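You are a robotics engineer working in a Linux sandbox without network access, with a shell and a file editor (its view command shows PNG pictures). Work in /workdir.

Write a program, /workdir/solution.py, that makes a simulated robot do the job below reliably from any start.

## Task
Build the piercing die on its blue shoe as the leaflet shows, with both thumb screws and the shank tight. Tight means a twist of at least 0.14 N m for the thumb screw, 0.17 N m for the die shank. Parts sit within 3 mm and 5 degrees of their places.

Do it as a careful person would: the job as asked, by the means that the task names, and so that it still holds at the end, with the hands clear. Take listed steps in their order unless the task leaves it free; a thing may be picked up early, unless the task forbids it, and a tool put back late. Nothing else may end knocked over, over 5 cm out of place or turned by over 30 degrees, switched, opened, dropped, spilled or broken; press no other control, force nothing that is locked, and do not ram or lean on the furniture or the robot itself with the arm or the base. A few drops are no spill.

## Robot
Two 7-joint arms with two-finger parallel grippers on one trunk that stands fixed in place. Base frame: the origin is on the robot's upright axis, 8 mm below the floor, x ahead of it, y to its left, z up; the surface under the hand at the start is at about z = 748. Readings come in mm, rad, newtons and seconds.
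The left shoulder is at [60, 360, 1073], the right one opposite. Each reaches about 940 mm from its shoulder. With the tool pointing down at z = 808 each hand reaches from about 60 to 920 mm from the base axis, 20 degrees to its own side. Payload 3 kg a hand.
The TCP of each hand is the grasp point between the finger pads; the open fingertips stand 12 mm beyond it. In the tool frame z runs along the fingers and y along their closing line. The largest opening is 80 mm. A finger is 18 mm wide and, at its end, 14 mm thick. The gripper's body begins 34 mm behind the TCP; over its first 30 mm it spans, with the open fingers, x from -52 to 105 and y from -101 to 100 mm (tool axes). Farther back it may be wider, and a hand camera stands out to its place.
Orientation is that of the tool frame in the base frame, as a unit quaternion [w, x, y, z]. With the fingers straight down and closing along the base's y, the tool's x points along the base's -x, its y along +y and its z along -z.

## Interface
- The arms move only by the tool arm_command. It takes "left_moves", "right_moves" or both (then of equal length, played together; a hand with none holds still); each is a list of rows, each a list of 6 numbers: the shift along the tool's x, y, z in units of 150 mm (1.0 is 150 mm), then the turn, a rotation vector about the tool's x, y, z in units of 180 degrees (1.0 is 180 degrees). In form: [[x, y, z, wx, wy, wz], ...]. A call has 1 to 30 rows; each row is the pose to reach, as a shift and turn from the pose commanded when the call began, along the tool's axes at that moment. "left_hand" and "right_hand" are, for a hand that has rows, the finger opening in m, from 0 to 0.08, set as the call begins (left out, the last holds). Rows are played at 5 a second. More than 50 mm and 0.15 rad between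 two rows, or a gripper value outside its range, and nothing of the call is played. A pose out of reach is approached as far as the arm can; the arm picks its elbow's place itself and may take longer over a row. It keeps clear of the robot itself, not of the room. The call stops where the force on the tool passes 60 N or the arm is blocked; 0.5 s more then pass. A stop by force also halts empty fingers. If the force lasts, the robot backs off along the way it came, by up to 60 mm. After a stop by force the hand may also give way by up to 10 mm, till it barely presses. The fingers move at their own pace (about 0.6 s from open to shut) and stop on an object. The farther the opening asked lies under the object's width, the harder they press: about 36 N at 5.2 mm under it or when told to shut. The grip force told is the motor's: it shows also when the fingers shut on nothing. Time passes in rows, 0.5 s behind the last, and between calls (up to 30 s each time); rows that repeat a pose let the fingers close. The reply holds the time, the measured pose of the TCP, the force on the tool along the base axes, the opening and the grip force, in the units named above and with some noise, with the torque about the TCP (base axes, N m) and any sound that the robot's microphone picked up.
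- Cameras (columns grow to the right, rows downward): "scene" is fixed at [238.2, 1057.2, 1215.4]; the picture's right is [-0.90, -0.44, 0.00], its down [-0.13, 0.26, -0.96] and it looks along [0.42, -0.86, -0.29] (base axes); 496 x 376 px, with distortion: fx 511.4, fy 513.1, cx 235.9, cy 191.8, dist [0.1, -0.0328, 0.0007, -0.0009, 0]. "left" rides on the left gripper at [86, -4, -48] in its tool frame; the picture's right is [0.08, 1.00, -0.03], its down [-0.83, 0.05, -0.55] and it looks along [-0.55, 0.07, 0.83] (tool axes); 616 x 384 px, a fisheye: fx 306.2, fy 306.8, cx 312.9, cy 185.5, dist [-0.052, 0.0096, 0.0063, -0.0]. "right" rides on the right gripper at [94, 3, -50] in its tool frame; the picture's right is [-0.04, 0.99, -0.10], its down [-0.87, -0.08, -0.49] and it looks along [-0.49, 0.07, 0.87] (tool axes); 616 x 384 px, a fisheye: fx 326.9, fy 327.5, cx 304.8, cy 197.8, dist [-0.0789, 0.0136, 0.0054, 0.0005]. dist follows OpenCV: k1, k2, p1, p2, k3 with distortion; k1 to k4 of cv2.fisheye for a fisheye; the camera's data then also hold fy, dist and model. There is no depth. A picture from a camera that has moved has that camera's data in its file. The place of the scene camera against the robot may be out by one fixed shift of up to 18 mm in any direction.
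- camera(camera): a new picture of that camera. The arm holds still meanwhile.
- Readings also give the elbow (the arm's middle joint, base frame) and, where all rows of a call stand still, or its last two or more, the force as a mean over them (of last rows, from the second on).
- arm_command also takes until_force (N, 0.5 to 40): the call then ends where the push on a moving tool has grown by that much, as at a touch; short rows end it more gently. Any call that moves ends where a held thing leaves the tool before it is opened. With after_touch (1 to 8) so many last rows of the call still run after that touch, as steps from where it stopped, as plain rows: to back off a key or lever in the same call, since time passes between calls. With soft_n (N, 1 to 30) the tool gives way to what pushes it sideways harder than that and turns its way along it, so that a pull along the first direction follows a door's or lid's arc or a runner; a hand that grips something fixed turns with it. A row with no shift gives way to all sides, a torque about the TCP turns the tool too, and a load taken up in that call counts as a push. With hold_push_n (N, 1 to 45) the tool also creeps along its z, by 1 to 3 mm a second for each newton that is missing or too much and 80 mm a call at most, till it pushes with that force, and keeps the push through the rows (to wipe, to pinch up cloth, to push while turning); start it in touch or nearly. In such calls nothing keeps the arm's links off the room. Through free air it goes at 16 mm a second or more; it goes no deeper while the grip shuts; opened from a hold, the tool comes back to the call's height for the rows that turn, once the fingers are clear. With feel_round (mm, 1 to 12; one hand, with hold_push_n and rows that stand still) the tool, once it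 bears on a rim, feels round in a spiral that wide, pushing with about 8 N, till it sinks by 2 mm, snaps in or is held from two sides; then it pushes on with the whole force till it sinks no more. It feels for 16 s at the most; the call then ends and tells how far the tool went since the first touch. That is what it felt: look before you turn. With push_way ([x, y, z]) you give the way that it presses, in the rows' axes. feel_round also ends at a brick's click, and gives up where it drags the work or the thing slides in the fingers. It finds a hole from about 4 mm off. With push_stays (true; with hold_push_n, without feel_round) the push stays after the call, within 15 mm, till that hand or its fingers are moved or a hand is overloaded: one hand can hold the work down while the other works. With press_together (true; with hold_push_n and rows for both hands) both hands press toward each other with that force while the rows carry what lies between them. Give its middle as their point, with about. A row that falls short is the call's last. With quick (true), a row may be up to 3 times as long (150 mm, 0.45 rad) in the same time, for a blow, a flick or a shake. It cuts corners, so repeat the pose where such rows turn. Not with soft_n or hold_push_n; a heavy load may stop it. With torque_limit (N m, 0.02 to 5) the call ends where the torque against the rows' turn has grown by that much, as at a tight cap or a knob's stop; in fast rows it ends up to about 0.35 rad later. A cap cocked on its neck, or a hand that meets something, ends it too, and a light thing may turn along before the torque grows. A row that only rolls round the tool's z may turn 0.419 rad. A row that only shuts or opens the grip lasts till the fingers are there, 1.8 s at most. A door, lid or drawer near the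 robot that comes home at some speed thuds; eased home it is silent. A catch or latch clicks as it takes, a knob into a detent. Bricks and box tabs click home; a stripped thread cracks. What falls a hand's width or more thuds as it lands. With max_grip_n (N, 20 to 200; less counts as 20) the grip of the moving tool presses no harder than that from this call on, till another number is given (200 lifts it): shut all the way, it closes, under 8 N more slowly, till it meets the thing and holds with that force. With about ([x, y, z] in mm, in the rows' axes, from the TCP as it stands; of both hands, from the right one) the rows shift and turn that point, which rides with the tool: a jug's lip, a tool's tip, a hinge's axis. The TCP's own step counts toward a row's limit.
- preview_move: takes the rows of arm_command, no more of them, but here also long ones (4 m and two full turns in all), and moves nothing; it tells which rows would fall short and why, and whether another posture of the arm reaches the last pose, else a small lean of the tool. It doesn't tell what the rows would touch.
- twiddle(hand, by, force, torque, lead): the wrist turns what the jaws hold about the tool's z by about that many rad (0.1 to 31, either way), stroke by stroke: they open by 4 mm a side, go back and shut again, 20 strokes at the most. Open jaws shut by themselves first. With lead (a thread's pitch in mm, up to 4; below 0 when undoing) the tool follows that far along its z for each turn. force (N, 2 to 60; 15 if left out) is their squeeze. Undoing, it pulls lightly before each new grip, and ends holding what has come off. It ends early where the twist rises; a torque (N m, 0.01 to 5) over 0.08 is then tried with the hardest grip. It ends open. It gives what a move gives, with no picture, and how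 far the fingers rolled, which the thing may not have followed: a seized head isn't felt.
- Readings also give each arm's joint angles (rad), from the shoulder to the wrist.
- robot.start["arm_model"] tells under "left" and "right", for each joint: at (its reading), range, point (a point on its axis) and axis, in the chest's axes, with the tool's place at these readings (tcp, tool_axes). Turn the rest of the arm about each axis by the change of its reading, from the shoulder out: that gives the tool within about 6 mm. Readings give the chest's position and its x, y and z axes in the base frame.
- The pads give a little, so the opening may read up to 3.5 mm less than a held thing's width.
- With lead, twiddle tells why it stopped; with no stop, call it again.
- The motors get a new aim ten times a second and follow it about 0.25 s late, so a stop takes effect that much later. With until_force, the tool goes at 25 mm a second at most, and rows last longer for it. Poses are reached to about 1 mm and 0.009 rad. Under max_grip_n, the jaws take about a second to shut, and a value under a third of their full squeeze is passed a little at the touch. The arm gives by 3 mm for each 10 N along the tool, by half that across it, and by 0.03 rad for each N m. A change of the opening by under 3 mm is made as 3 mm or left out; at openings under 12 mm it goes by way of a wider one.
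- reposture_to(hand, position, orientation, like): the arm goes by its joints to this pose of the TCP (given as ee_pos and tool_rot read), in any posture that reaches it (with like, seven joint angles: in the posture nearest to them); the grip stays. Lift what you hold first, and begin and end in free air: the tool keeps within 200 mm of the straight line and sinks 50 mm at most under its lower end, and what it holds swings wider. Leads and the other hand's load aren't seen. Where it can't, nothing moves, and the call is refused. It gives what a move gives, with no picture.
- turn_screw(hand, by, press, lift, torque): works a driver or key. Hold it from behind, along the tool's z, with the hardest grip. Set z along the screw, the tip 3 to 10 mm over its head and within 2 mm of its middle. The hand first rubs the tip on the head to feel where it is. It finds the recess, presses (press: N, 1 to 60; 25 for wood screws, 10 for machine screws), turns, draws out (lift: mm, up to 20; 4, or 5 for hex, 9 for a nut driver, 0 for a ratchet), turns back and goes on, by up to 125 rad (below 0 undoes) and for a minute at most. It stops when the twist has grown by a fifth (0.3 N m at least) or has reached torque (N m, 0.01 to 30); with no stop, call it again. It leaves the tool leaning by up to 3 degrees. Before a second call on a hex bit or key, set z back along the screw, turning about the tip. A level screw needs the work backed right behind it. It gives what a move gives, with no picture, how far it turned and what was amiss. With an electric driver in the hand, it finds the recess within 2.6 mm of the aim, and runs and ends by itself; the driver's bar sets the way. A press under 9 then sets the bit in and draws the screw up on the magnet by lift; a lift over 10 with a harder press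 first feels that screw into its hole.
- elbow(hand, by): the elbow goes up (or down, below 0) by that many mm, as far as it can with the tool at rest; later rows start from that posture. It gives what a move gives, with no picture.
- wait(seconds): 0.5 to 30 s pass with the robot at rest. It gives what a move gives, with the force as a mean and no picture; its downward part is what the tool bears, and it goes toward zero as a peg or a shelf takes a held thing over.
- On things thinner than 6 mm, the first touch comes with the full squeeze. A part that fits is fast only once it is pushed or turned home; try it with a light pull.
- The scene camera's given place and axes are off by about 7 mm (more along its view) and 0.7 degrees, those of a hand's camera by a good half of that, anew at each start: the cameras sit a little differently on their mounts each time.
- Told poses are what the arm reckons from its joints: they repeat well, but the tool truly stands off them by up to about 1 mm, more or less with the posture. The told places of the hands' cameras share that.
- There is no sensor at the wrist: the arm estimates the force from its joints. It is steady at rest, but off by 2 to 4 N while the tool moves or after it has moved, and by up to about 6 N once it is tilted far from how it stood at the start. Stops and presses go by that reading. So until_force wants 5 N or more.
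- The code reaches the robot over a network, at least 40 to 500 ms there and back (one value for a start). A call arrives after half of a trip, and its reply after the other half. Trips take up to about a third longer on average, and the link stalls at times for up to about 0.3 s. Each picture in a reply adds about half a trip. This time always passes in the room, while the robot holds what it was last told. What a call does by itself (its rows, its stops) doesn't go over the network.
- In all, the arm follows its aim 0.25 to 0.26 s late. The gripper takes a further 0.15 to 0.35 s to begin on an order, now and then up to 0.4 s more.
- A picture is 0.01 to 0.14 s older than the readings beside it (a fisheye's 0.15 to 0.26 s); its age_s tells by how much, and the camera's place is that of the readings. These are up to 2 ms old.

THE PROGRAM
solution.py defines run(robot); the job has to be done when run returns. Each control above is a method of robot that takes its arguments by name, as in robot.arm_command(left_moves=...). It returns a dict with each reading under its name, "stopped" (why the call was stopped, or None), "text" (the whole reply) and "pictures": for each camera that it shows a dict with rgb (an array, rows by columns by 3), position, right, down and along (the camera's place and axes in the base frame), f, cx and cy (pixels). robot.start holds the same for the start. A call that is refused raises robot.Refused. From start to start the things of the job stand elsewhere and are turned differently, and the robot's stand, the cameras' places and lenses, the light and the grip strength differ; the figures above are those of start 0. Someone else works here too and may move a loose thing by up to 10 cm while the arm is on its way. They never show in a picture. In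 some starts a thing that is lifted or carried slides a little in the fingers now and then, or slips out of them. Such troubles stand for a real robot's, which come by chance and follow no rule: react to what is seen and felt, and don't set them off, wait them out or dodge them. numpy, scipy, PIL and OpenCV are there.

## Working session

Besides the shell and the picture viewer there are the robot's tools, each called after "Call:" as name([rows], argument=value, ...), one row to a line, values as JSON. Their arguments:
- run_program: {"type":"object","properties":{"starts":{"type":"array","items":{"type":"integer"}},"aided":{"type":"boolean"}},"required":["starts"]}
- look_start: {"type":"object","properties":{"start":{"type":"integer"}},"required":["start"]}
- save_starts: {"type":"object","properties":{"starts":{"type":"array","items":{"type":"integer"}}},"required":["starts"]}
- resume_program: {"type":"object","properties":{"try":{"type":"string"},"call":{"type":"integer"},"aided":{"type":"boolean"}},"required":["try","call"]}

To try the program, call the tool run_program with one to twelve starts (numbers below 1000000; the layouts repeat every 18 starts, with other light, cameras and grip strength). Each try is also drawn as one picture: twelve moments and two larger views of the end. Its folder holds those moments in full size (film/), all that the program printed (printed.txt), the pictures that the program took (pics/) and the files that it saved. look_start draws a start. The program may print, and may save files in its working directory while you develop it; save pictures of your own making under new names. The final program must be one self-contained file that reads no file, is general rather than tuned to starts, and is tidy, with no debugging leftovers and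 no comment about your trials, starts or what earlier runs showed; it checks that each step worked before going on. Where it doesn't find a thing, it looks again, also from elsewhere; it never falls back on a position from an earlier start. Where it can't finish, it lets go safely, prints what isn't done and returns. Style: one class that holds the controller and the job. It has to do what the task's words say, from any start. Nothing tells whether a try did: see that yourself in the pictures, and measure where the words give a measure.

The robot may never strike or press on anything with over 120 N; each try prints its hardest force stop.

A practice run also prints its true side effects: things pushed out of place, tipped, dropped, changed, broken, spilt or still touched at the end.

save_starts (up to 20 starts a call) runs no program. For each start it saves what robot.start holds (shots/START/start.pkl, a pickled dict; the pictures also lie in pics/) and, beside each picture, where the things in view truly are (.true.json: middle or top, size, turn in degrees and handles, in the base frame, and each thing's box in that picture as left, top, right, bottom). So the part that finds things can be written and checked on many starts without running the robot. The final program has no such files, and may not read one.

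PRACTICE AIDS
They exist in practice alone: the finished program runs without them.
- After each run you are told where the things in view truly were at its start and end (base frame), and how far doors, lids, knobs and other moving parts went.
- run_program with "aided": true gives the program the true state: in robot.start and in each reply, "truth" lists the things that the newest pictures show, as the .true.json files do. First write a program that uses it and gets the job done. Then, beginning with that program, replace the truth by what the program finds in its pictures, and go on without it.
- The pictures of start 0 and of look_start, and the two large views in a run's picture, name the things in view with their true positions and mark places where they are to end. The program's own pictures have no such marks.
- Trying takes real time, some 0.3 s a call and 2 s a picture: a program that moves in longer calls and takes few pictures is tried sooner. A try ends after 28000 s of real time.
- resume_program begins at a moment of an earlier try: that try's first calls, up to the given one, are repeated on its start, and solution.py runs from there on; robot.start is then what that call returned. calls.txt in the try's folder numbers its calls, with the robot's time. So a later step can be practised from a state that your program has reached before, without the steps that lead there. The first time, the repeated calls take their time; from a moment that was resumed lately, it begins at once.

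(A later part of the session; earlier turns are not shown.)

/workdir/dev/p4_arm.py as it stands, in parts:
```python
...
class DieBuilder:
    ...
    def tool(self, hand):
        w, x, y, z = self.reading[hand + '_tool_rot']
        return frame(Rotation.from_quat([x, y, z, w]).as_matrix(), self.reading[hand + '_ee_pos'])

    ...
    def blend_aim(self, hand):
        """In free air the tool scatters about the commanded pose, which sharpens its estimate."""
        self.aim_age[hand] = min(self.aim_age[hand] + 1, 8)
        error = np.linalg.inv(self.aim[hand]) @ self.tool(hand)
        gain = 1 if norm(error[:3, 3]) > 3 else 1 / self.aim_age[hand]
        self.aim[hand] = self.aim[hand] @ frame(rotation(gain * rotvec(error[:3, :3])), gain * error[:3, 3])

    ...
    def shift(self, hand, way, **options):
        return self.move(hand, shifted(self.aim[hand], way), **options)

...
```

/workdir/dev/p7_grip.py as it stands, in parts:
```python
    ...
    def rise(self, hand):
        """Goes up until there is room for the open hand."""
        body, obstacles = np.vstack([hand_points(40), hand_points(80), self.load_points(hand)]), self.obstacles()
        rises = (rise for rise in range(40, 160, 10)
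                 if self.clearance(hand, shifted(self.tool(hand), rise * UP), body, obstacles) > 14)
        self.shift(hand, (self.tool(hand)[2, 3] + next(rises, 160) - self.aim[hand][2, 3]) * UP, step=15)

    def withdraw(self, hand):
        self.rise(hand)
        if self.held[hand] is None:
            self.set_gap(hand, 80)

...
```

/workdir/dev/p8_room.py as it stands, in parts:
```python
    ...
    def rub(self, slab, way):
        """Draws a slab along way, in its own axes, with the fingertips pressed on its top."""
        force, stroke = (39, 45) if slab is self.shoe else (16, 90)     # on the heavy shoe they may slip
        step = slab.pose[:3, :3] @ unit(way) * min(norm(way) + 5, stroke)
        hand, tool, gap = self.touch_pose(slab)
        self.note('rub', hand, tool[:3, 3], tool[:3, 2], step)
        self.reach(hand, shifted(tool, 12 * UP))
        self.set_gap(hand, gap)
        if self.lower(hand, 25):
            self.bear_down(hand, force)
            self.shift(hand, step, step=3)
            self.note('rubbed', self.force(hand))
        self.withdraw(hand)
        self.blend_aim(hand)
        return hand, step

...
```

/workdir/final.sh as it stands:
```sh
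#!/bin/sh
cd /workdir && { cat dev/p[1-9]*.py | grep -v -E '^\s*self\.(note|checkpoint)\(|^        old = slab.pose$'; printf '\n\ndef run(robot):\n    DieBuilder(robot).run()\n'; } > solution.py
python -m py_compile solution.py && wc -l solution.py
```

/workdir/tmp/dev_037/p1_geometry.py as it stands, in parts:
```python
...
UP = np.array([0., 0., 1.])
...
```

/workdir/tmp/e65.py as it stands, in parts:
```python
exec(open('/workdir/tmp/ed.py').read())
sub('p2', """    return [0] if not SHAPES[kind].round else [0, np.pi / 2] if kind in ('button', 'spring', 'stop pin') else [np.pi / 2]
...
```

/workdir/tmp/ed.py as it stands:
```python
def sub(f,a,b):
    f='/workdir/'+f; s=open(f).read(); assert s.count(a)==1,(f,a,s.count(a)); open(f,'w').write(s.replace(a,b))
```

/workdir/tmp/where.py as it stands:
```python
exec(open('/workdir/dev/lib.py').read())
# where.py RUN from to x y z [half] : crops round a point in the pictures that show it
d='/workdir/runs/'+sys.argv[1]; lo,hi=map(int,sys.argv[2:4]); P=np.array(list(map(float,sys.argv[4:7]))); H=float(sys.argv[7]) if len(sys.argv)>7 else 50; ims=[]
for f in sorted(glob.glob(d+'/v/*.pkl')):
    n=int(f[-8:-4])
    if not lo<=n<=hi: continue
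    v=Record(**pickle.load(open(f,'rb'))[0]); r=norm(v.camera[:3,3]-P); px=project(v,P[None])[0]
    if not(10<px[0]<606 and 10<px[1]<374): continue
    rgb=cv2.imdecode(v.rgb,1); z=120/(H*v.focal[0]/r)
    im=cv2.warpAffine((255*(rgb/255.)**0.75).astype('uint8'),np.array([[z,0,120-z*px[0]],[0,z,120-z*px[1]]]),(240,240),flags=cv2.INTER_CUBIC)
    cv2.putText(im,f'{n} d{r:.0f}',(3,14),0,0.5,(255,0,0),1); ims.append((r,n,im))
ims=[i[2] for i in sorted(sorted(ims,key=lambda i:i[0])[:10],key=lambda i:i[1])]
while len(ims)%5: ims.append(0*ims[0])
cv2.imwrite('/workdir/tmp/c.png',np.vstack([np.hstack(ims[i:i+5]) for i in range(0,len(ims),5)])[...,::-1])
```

```bash
cd /workdir; python - <<'E'
exec(open('/workdir/tmp/ed.py').read())
sub('dev/p7_grip.py','''        self.shift(hand, (self.tool(hand)[2, 3] + next(rises, 160) - self.aim[hand][2, 3]) * UP, step=15)
''','''        height = self.tool(hand)[2, 3] + next(rises, 160)
        for _ in range(2):      # after a push, the commanded pose lies deeper than is known
            if self.tool(hand)[2, 3] < height - 5:
                self.shift(hand, (height - self.aim[hand][2, 3]) * UP, step=15)
                self.blend_aim(hand)
''')
sub('dev/p8_room.py','''        self.withdraw(hand)
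        self.blend_aim(hand)
''','''        self.withdraw(hand)
''')
E
./ev 038_start348 1230 1700 | head -12; python tmp/where.py 038_start348 1231 1420 679 153 773 45
```

```text
[1230] INJECT punch [695 112 924] 135
[1231] FAILURE the punch slipped out of the fingers
[1375] found punch 0.31 [549 11 750] 0.00 0 
[1375] relay? punch 4.36 ((5.47), (3.63))
[1387] confirm punch 0.27 [0.32 0.27] [546 9.98 750] [-2.82 -1.78 0. ]
[1387] FAILURE the punch is no longer where it was
[1401] found punch 0.35 [514 149 750] 0.00 0 
[1401] relay? punch 3.86 ((5.45), (3.63))
[1415] confirm punch 0.38 [0.4 0.38] [514 149 750] [-0.43 -0.16 0. ]
[1415] FAILURE the punch is no longer where it was
[1425] found punch 0.38 [693 56 850] 0.00 100 
[1425] relay? punch 3.94 ((6.24), (3.63))
```

View /workdir/tmp/c.png

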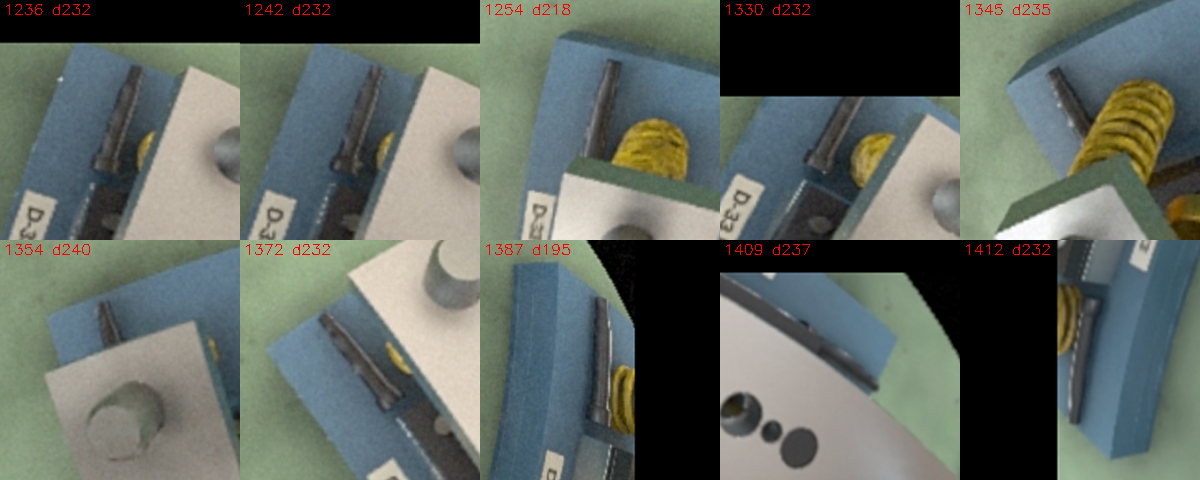

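```bash
cd /workdir; ./final.sh; awk 'length>120' solution.py; grep -n -E "note\(|checkpoint|truth|traceback|open\(" solution.py; python -m pyflakes solution.py 2>/dev/null; cp solution.py tmp/final_039.py; cp -r dev tmp/dev_039
```

```text
2296 solution.py
```

Call:
run_program(starts=[1035,1036,1037,1038,1039,1040,1041,1042,1043])

```text
start 1035: the program ran to its end; ended at 2017 s after 1002 calls; force stops 0; side effects: none; picture: runs/039_start1035/film.png
truly, at the start (base frame, mm): dowel pin middle [719.0, 310.0, 766.0], turned -101.0 degrees; guide post middle [768.0, 309.0, 804.0], turned -111.0 degrees; dowel pin middle [727.0, 265.0, 766.0], turned -97.0 degrees; guide post middle [778.0, 256.0, 804.0], turned -13.0 degrees; die plate middle [567.0, -59.0, 750.0], turned 72.0 degrees; die button middle [874.0, -37.0, 750.0], turned 53.0 degrees; die button middle [656.0, 24.0, 750.0], turned 2.0 degrees; stripper plate middle [636.0, -417.0, 748.0], turned -158.0 degrees; lift spring middle [584.0, -238.0, 773.0], turned -119.0 degrees; lift spring middle [683.0, -73.0, 773.0], turned -51.0 degrees; punch plate middle [679.0, -205.0, 749.0], turned 86.0 degrees; headed punch middle [735.0, 220.0, 768.0], turned -93.0 degrees; headed punch middle [743.0, 175.0, 768.0], turned -65.0 degrees; top plate middle [839.0, -347.0, 748.0], turned -149.0 degrees; stop pin middle [672.0, 365.0, 761.0], turned -94.0 degrees; thumb screw middle [611.0, 321.0, 753.0], turned -99.0 degrees
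truly, at the end (base frame, mm): guide post middle [796.0, 84.0, 804.0], turned -129.0 degrees; guide post middle [782.0, -32.0, 804.0], turned -40.0 degrees; die plate middle [789.0, 26.0, 773.0], turned 83.0 degrees; stripper plate middle [789.0, 26.0, 786.0], turned -97.0 degrees; lift spring middle [782.0, -32.0, 797.0], turned -108.0 degrees; lift spring middle [797.0, 84.0, 797.0], turned -48.0 degrees; punch plate middle [788.0, 26.0, 835.0], turned 83.0 degrees; headed punch middle [790.0, 35.0, 819.0], turned -81.0 degrees; top plate middle [789.0, 26.0, 847.0], turned -97.0 degrees; stop pin middle [827.0, 21.0, 772.0], turned -61.0 degrees; thumb screw middle [808.0, 52.0, 784.0], turned -42.0 degrees; thumb screw middle [771.0, -1.0, 784.0], turned -36.0 degrees; die shank middle [788.0, 26.0, 864.0], turned 121.0 degrees
The die is built, with both thumb screws and the shank tight.

start 1036: the program ran to its end; ended at 2498 s after 1053 calls; force stops 0; side effects: none; picture: runs/039_start1036/film.png
truly, at the start (base frame, mm): dowel pin middle [820.0, 189.0, 768.0], turned -56.0 degrees; guide post middle [856.0, 157.0, 805.0], turned -32.0 degrees; dowel pin middle [797.0, 151.0, 768.0], turned -164.0 degrees; guide post middle [830.0, 112.0, 805.0], turned 36.0 degrees; die plate middle [555.0, -431.0, 753.0], turned 43.0 degrees; die button middle [535.0, -267.0, 753.0], turned -2.0 degrees; die button middle [662.0, -151.0, 753.0], turned 142.0 degrees; stripper plate middle [744.0, -330.0, 750.0], turned 137.0 degrees; lift spring middle [610.0, -1.0, 776.0], turned 64.0 degrees; lift spring middle [639.0, -37.0, 776.0], turned 52.0 degrees; punch plate middle [621.0, -330.0, 752.0], turned -50.0 degrees; headed punch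 middle [775.0, 112.0, 771.0], turned -160.0 degrees; headed punch middle [752.0, 73.0, 771.0], turned 96.0 degrees; top plate middle [802.0, -450.0, 751.0], turned 4.0 degrees; stop pin middle [549.0, -135.0, 763.0], turned -90.0 degrees; thumb screw middle [696.0, -74.0, 756.0], turned 71.0 degrees
truly, at the end (base frame, mm): guide post middle [734.0, -214.0, 805.0], turned -69.0 degrees; dowel pin middle [756.0, -189.0, 776.0], turned 163.0 degrees; guide post middle [759.0, -102.0, 805.0], turned 21.0 degrees; die plate middle [747.0, -158.0, 776.0], turned 77.0 degrees; stripper plate middle [747.0, -158.0, 788.0], turned 78.0 degrees; lift spring middle [758.0, -101.0, 798.0], turned 60.0 degrees; lift spring middle [735.0, -215.0, 798.0], turned 50.0 degrees; punch plate middle [747.0, -158.0, 835.0], turned -102.0 degrees; headed punch middle [748.0, -149.0, 820.0], turned 85.0 degrees; top plate middle [746.0, -158.0, 848.0], turned 78.0 degrees; stop pin middle [783.0, -166.0, 775.0], turned 98.0 degrees; thumb screw middle [767.0, -135.0, 786.0], turned 139.0 degrees; thumb screw middle [726.0, -182.0, 786.0], turned 70.0 degrees; die shank middle [747.0, -158.0, 865.0], turned 148.0 degrees
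The die is built, with both thumb screws and the shank tight.

start 1037: the program ran to its end; ended at 2061 s after 1016 calls; force stops 0; side effects: none; picture: runs/039_start1037/film.png
truly, at the start (base frame, mm): dowel pin middle [778.0, 356.0, 767.0], turned 84.0 degrees; guide post middle [827.0, 349.0, 804.0], turned -34.0 degrees; dowel pin middle [782.0, 266.0, 767.0], turned 122.0 degrees; guide post middle [829.0, 296.0, 804.0], turned -77.0 degrees; die plate middle [671.0, 33.0, 751.0], turned -7.0 degrees; die button middle [707.0, -100.0, 751.0], turned -177.0 degrees; die button middle [869.0, -103.0, 751.0], turned 170.0 degrees; stripper plate middle [645.0, -374.0, 749.0], turned 114.0 degrees; lift spring middle [656.0, 110.0, 774.0], turned 156.0 degrees; lift spring middle [579.0, -194.0, 774.0], turned 168.0 degrees; punch plate middle [839.0, -249.0, 750.0], turned -161.0 degrees; headed punch middle [783.0, 221.0, 770.0], turned -52.0 degrees; headed punch middle [780.0, 311.0, 770.0], turned -163.0 degrees; top plate middle [687.0, -217.0, 749.0], turned -107.0 degrees; stop pin middle [644.0, 233.0, 762.0], turned -20.0 degrees; thumb screw middle [762.0, 126.0, 754.0], turned -175.0 degrees
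truly, at the end (base frame, mm): guide post middle [789.0, -69.0, 804.0], turned -63.0 degrees; dowel pin middle [822.0, 11.0, 775.0], turned 128.0 degrees; guide post middle [851.0, 29.0, 804.0], turned -89.0 degrees; die plate middle [820.0, -20.0, 774.0], turned -122.0 degrees; stripper plate middle [820.0, -20.0, 787.0], turned 58.0 degrees; lift spring middle [789.0, -70.0, 797.0], turned 154.0 degrees; lift spring middle [850.0, 29.0, 797.0], turned -173.0 degrees; punch plate middle [819.0, -21.0, 835.0], turned -123.0 degrees; headed punch middle [815.0, -28.0, 819.0], turned -64.0 degrees; headed punch middle [824.0, -13.0, 819.0], turned 171.0 degrees; top plate middle [820.0, -20.0, 847.0], turned -123.0 degrees; stop pin middle [851.0, -40.0, 773.0], turned 7.0 degrees; thumb screw middle [848.0, -5.0, 785.0], turned -59.0 degrees; thumb screw middle [792.0, -35.0, 785.0], turned -118.0 degrees; die shank middle [819.0, -21.0, 864.0], turned -33.0 degrees
At 234 s: the fingers did not get the shank; trying again.
The die is built, with both thumb screws and the shank tight.

start 1038: the program ran to its end; ended at 2176 s after 1070 calls; force stops 1, the hardest at 60 N; side effects: none; picture: runs/039_start1038/film.png
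truly, at the start (base frame, mm): dowel pin middle [765.0, 153.0, 757.0], turned -63.0 degrees; guide post middle [821.0, 178.0, 795.0], turned 150.0 degrees; dowel pin middle [746.0, 63.0, 757.0], turned -94.0 degrees; guide post middle [809.0, 125.0, 795.0], turned -140.0 degrees; die plate middle [566.0, -219.0, 741.0], turned -5.0 degrees; die button middle [639.0, -166.0, 741.0], turned -108.0 degrees; die button middle [837.0, -59.0, 741.0], turned -150.0 degrees; stripper plate middle [513.0, -537.0, 739.0], turned -158.0 degrees; lift spring middle [534.0, -134.0, 765.0], turned -97.0 degrees; lift spring middle [594.0, -129.0, 765.0], turned -33.0 degrees; punch plate middle [774.0, -365.0, 740.0], turned 19.0 degrees; headed punch middle [756.0, 108.0, 760.0], turned -161.0 degrees; headed punch middle [775.0, 198.0, 760.0], turned -177.0 degrees; top plate middle [627.0, -429.0, 739.0], turned 71.0 degrees; stop pin middle [582.0, 24.0, 752.0], turned -120.0 degrees; thumb screw middle [707.0, 297.0, 744.0], turned -82.0 degrees
truly, at the end (base frame, mm): dowel pin middle [742.0, -220.0, 765.0], turned -90.0 degrees; guide post middle [779.0, -140.0, 795.0], turned 110.0 degrees; guide post middle [711.0, -235.0, 795.0], turned 179.0 degrees; die plate middle [745.0, -188.0, 765.0], turned -125.0 degrees; stripper plate middle [745.0, -188.0, 778.0], turned -125.0 degrees; lift spring middle [712.0, -235.0, 788.0], turned -104.0 degrees; punch plate middle [745.0, -188.0, 826.0], turned 54.0 degrees; top plate middle [745.0, -187.0, 839.0], turned 54.0 degrees; stop pin middle [777.0, -209.0, 764.0], turned 129.0 degrees; thumb screw middle [775.0, -173.0, 775.0], turned 41.0 degrees; thumb screw middle [716.0, -202.0, 775.0], turned 128.0 degrees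; die shank middle [745.0, -188.0, 856.0], turned -137.0 degrees
At 343 s: the die plate is still in the way; trying again.
At 933 s: the screw is no longer where it was; trying again.
The die is built, with both thumb screws and the shank tight.

start 1039: the program ran to its end; ended at 2588 s after 1114 calls; force stops 0; side effects: none; picture: runs/039_start1039/film.png
truly, at the start (base frame, mm): dowel pin middle [831.0, 212.0, 770.0], turned -53.0 degrees; guide post middle [860.0, 174.0, 805.0], turned 46.0 degrees; dowel pin middle [802.0, 179.0, 770.0], turned 113.0 degrees; guide post middle [827.0, 136.0, 805.0], turned -76.0 degrees; die plate middle [597.0, -459.0, 754.0], turned -107.0 degrees; die button middle [656.0, 171.0, 754.0], turned 39.0 degrees; die button middle [881.0, -34.0, 754.0], turned 6.0 degrees; stripper plate middle [613.0, -237.0, 752.0], turned 1.0 degrees; lift spring middle [614.0, 16.0, 777.0], turned -3.0 degrees; lift spring middle [673.0, -22.0, 777.0], turned 115.0 degrees; punch plate middle [707.0, -432.0, 753.0], turned -65.0 degrees; headed punch middle [774.0, 146.0, 772.0], turned -95.0 degrees; headed punch middle [745.0, 113.0, 772.0], turned 146.0 degrees; top plate middle [733.0, -333.0, 752.0], turned -26.0 degrees; stop pin middle [683.0, -220.0, 764.0], turned 147.0 degrees; thumb screw middle [670.0, -106.0, 757.0], turned 94.0 degrees
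truly, at the end (base frame, mm): guide post middle [772.0, -227.0, 805.0], turned 3.0 degrees; guide post middle [790.0, -117.0, 805.0], turned -109.0 degrees; die plate middle [782.0, -172.0, 777.0], turned -100.0 degrees; stripper plate middle [782.0, -172.0, 789.0], turned 80.0 degrees; lift spring middle [772.0, -227.0, 799.0], turned -8.0 degrees; lift spring middle [791.0, -116.0, 799.0], turned 106.0 degrees; punch plate middle [781.0, -171.0, 835.0], turned -99.0 degrees; headed punch middle [782.0, -162.0, 820.0], turned -124.0 degrees; headed punch middle [780.0, -180.0, 820.0], turned 117.0 degrees; top plate middle [781.0, -171.0, 847.0], turned 81.0 degrees; stop pin middle [817.0, -178.0, 776.0], turned 74.0 degrees; thumb screw middle [762.0, -196.0, 787.0], turned -108.0 degrees; die shank middle [781.0, -171.0, 863.0], turned 26.0 degrees
At 1656 s: no grip serves the shank as it lies; trying again.
The die is built, with both thumb screws and the shank tight.

start 1040: the program ran to its end; ended at 2013 s after 1040 calls; force stops 0; side effects: none; picture: runs/039_start1040/film.png
truly, at the start (base frame, mm): dowel pin middle [690.0, 193.0, 767.0], turned -11.0 degrees; guide post middle [726.0, 276.0, 803.0], turned 30.0 degrees; dowel pin middle [684.0, 236.0, 767.0], turned -167.0 degrees; guide post middle [732.0, 225.0, 803.0], turned 171.0 degrees; die plate middle [593.0, -121.0, 752.0], turned -127.0 degrees; die button middle [595.0, -195.0, 752.0], turned -173.0 degrees; die button middle [538.0, 40.0, 752.0], turned -1.0 degrees; stripper plate middle [596.0, -333.0, 750.0], turned -53.0 degrees; lift spring middle [841.0, 23.0, 774.0], turned 132.0 degrees; lift spring middle [777.0, -378.0, 774.0], turned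 -178.0 degrees; punch plate middle [706.0, -269.0, 751.0], turned -78.0 degrees; headed punch middle [679.0, 280.0, 769.0], turned 101.0 degrees; headed punch middle [695.0, 150.0, 769.0], turned 35.0 degrees; top plate middle [855.0, -255.0, 750.0], turned 28.0 degrees; stop pin middle [851.0, 235.0, 762.0], turned -25.0 degrees; thumb screw middle [566.0, 152.0, 755.0], turned -106.0 degrees
truly, at the end (base frame, mm): dowel pin middle [753.0, 7.0, 775.0], turned -26.0 degrees; guide post middle [771.0, 33.0, 803.0], turned 17.0 degrees; guide post middle [757.0, -77.0, 803.0], turned 139.0 degrees; die plate middle [764.0, -22.0, 774.0], turned -98.0 degrees; stripper plate middle [764.0, -22.0, 787.0], turned -98.0 degrees; lift spring middle [758.0, -78.0, 797.0], turned 107.0 degrees; lift spring middle [771.0, 33.0, 797.0], turned -134.0 degrees; punch plate middle [764.0, -22.0, 833.0], turned -97.0 degrees; headed punch middle [765.0, -14.0, 818.0], turned 27.0 degrees; top plate middle [765.0, -22.0, 845.0], turned 83.0 degrees; thumb screw middle [746.0, -46.0, 784.0], turned -101.0 degrees; die shank middle [764.0, -22.0, 861.0], turned 67.0 degrees
At 670 s: the stripper slipped out of the fingers; trying again.
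The die is built, with both thumb screws and the shank tight.

start 1041: the program ran to its end; ended at 2154 s after 1073 calls; force stops 1, the hardest at 60 N; side effects: none; picture: runs/039_start1041/film.png
truly, at the start (base frame, mm): dowel pin middle [645.0, 248.0, 766.0], turned -122.0 degrees; guide post middle [658.0, 378.0, 802.0], turned 44.0 degrees; dowel pin middle [622.0, 333.0, 766.0], turned -111.0 degrees; guide post middle [672.0, 329.0, 802.0], turned -35.0 degrees; die plate middle [704.0, -93.0, 751.0], turned -86.0 degrees; die button middle [551.0, 180.0, 751.0], turned -100.0 degrees; die button middle [542.0, 124.0, 751.0], turned -60.0 degrees; stripper plate middle [721.0, -286.0, 748.0], turned 155.0 degrees; lift spring middle [670.0, 194.0, 773.0], turned 85.0 degrees; lift spring middle [884.0, 189.0, 773.0], turned -25.0 degrees; punch plate middle [885.0, -71.0, 750.0], turned 35.0 degrees; headed punch middle [633.0, 291.0, 768.0], turned 116.0 degrees; headed punch middle [611.0, 375.0, 768.0], turned -109.0 degrees; top plate middle [810.0, -241.0, 749.0], turned -57.0 degrees; stop pin middle [810.0, 235.0, 761.0], turned -118.0 degrees; thumb screw middle [798.0, 457.0, 753.0], turned 111.0 degrees
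truly, at the end (base frame, mm): guide post middle [749.0, 173.0, 802.0], turned 15.0 degrees; guide post middle [831.0, 97.0, 802.0], turned -53.0 degrees; die plate middle [791.0, 136.0, 773.0], turned -41.0 degrees; stripper plate middle [791.0, 135.0, 785.0], turned -41.0 degrees; lift spring middle [749.0, 174.0, 795.0], turned 72.0 degrees; lift spring middle [831.0, 97.0, 795.0], turned -45.0 degrees; punch plate middle [790.0, 135.0, 832.0], turned 137.0 degrees; headed punch middle [797.0, 129.0, 817.0], turned 99.0 degrees; headed punch middle [784.0, 141.0, 817.0], turned -121.0 degrees; top plate middle [790.0, 136.0, 844.0], turned -44.0 degrees; stop pin middle [814.0, 163.0, 772.0], turned -167.0 degrees; thumb screw middle [801.0, 107.0, 783.0], turned -41.0 degrees; thumb screw middle [780.0, 165.0, 783.0], turned -128.0 degrees; die shank middle [790.0, 135.0, 860.0], turned 106.0 degrees; drilled pin board middle [655.0, 319.0, 754.0], turned -75.0 degrees
At 1481 s: the spring slipped out of the fingers; trying again.
At 1829 s: the shank is no longer where it was; trying again.
The die is built, with both thumb screws and the shank tight.

start 1042: the program ran to its end; ended at 2325 s after 1156 calls; force stops 0; side effects: none; picture: runs/039_start1042/film.png
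truly, at the start (base frame, mm): dowel pin middle [642.0, 395.0, 769.0], turned 173.0 degrees; guide post middle [690.0, 394.0, 805.0], turned 26.0 degrees; dowel pin middle [658.0, 308.0, 769.0], turned -130.0 degrees; guide post middle [700.0, 343.0, 805.0], turned 152.0 degrees; die plate middle [669.0, -138.0, 753.0], turned 159.0 degrees; die button middle [647.0, -184.0, 753.0], turned -91.0 degrees; die button middle [646.0, -31.0, 753.0], turned -78.0 degrees; stripper plate middle [618.0, 106.0, 751.0], turned -78.0 degrees; lift spring middle [895.0, 214.0, 776.0], turned 18.0 degrees; lift spring middle [757.0, -285.0, 776.0], turned -123.0 degrees; punch plate middle [801.0, -172.0, 752.0], turned -74.0 degrees; headed punch middle [650.0, 351.0, 771.0], turned -129.0 degrees; headed punch middle [667.0, 264.0, 771.0], turned -97.0 degrees; top plate middle [860.0, -119.0, 751.0], turned -82.0 degrees; stop pin middle [734.0, 223.0, 763.0], turned -14.0 degrees; thumb screw middle [705.0, 115.0, 756.0], turned -92.0 degrees
truly, at the end (base frame, mm): guide post middle [790.0, 163.0, 805.0], turned -33.0 degrees; guide post middle [791.0, 49.0, 805.0], turned 124.0 degrees; die plate middle [790.0, 106.0, 776.0], turned 92.0 degrees; stripper plate middle [790.0, 106.0, 788.0], turned -88.0 degrees; lift spring middle [791.0, 48.0, 798.0], turned -16.0 degrees; lift spring middle [789.0, 162.0, 798.0], turned -90.0 degrees; punch plate middle [790.0, 106.0, 835.0], turned -90.0 degrees; headed punch middle [790.0, 115.0, 820.0], turned -162.0 degrees; top plate middle [791.0, 106.0, 847.0], turned -91.0 degrees; stop pin middle [827.0, 107.0, 775.0], turned 37.0 degrees; thumb screw middle [804.0, 134.0, 786.0], turned 92.0 degrees; thumb screw middle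 [775.0, 79.0, 786.0], turned -177.0 degrees; die shank middle [790.0, 106.0, 864.0], turned 21.0 degrees; drilled pin board middle [682.0, 335.0, 757.0], turned -79.0 degrees
At 1431 s: the top plate is still in the way; trying again.
At 1472 s: the post slipped out of the fingers; trying again.
At 1731 s: the punch plate slipped out of the fingers; trying again.
The die is built, with both thumb screws and the shank tight.

start 1043: the program ran to its end; ended at 2409 s after 1130 calls; force stops 0; side effects: none; picture: runs/039_start1043/film.png
truly, at the start (base frame, mm): dowel pin middle [743.0, 277.0, 768.0], turned -1.0 degrees; guide post middle [783.0, 250.0, 805.0], turned 130.0 degrees; dowel pin middle [725.0, 235.0, 768.0], turned -90.0 degrees; guide post middle [763.0, 201.0, 805.0], turned -130.0 degrees; die plate middle [851.0, 327.0, 752.0], turned 51.0 degrees; die button middle [592.0, 180.0, 752.0], turned 40.0 degrees; die button middle [594.0, 147.0, 752.0], turned 7.0 degrees; stripper plate middle [615.0, -245.0, 750.0], turned 50.0 degrees; lift spring middle [602.0, 92.0, 775.0], turned 76.0 degrees; lift spring middle [609.0, 251.0, 775.0], turned -141.0 degrees; punch plate middle [692.0, -300.0, 751.0], turned 69.0 degrees; headed punch middle [708.0, 193.0, 770.0], turned 134.0 degrees; headed punch middle [691.0, 152.0, 770.0], turned -157.0 degrees; top plate middle [839.0, -263.0, 750.0], turned -73.0 degrees; stop pin middle [620.0, 50.0, 763.0], turned 120.0 degrees; thumb screw middle [614.0, -151.0, 755.0], turned -152.0 degrees
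truly, at the end (base frame, mm): guide post middle [791.0, 8.0, 805.0], turned 113.0 degrees; guide post middle [814.0, -105.0, 805.0], turned -157.0 degrees; die plate middle [802.0, -49.0, 775.0], turned 101.0 degrees; stripper plate middle [802.0, -48.0, 788.0], turned 101.0 degrees; lift spring middle [790.0, 9.0, 798.0], turned 80.0 degrees; lift spring middle [814.0, -106.0, 798.0], turned -155.0 degrees; punch plate middle [803.0, -48.0, 836.0], turned 101.0 degrees; headed punch middle [804.0, -57.0, 820.0], turned 113.0 degrees; headed punch middle [801.0, -39.0, 820.0], turned -174.0 degrees; top plate middle [803.0, -49.0, 848.0], turned -79.0 degrees; stop pin middle [839.0, -41.0, 774.0], turned 51.0 degrees; thumb screw middle [812.0, -18.0, 786.0], turned -140.0 degrees; thumb screw middle [793.0, -79.0, 786.0], turned 150.0 degrees; die shank middle [803.0, -48.0, 865.0], turned 55.0 degrees
At 1969 s: the shank is not in its seat; trying again.
The die is built, with both thumb screws and the shank tight.
```

```bash
cd /workdir && cmp solution.py tmp/final_039.py && echo same && wc -l solution.py && ls runs | tail -12 && ps aux --sort=-%cpu | head -5
```

```text
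same
2296 solution.py
038_start351
038_start352
038_start353
039_start1035
039_start1036
039_start1037
039_start1038
039_start1039
039_start1040
039_start1041
039_start1042
039_start1043
USER       PID %CPU %MEM    VSZ   RSS TTY      STAT START   TIME COMMAND
root         1  0.5  0.3  67208 15120 ?        S<Ll Jan04  11:05 /process_api --firecracker-init --addr 0.0.0.0:2024 --max-ws-buffer-size 32768 --block-local-connections --log-vsock-port 5002 --control-vsock-port 5001 --listen-vsock-port 2024 --tcp-readiness-only --auth-required
root     19625  0.4  0.0      0     0 ?        I    05:22   0:25 [kdamond.0]
root     20084  0.0  0.0      0     0 ?        I    06:12   0:00 [kworker/0:1-virtio_vsock]
```

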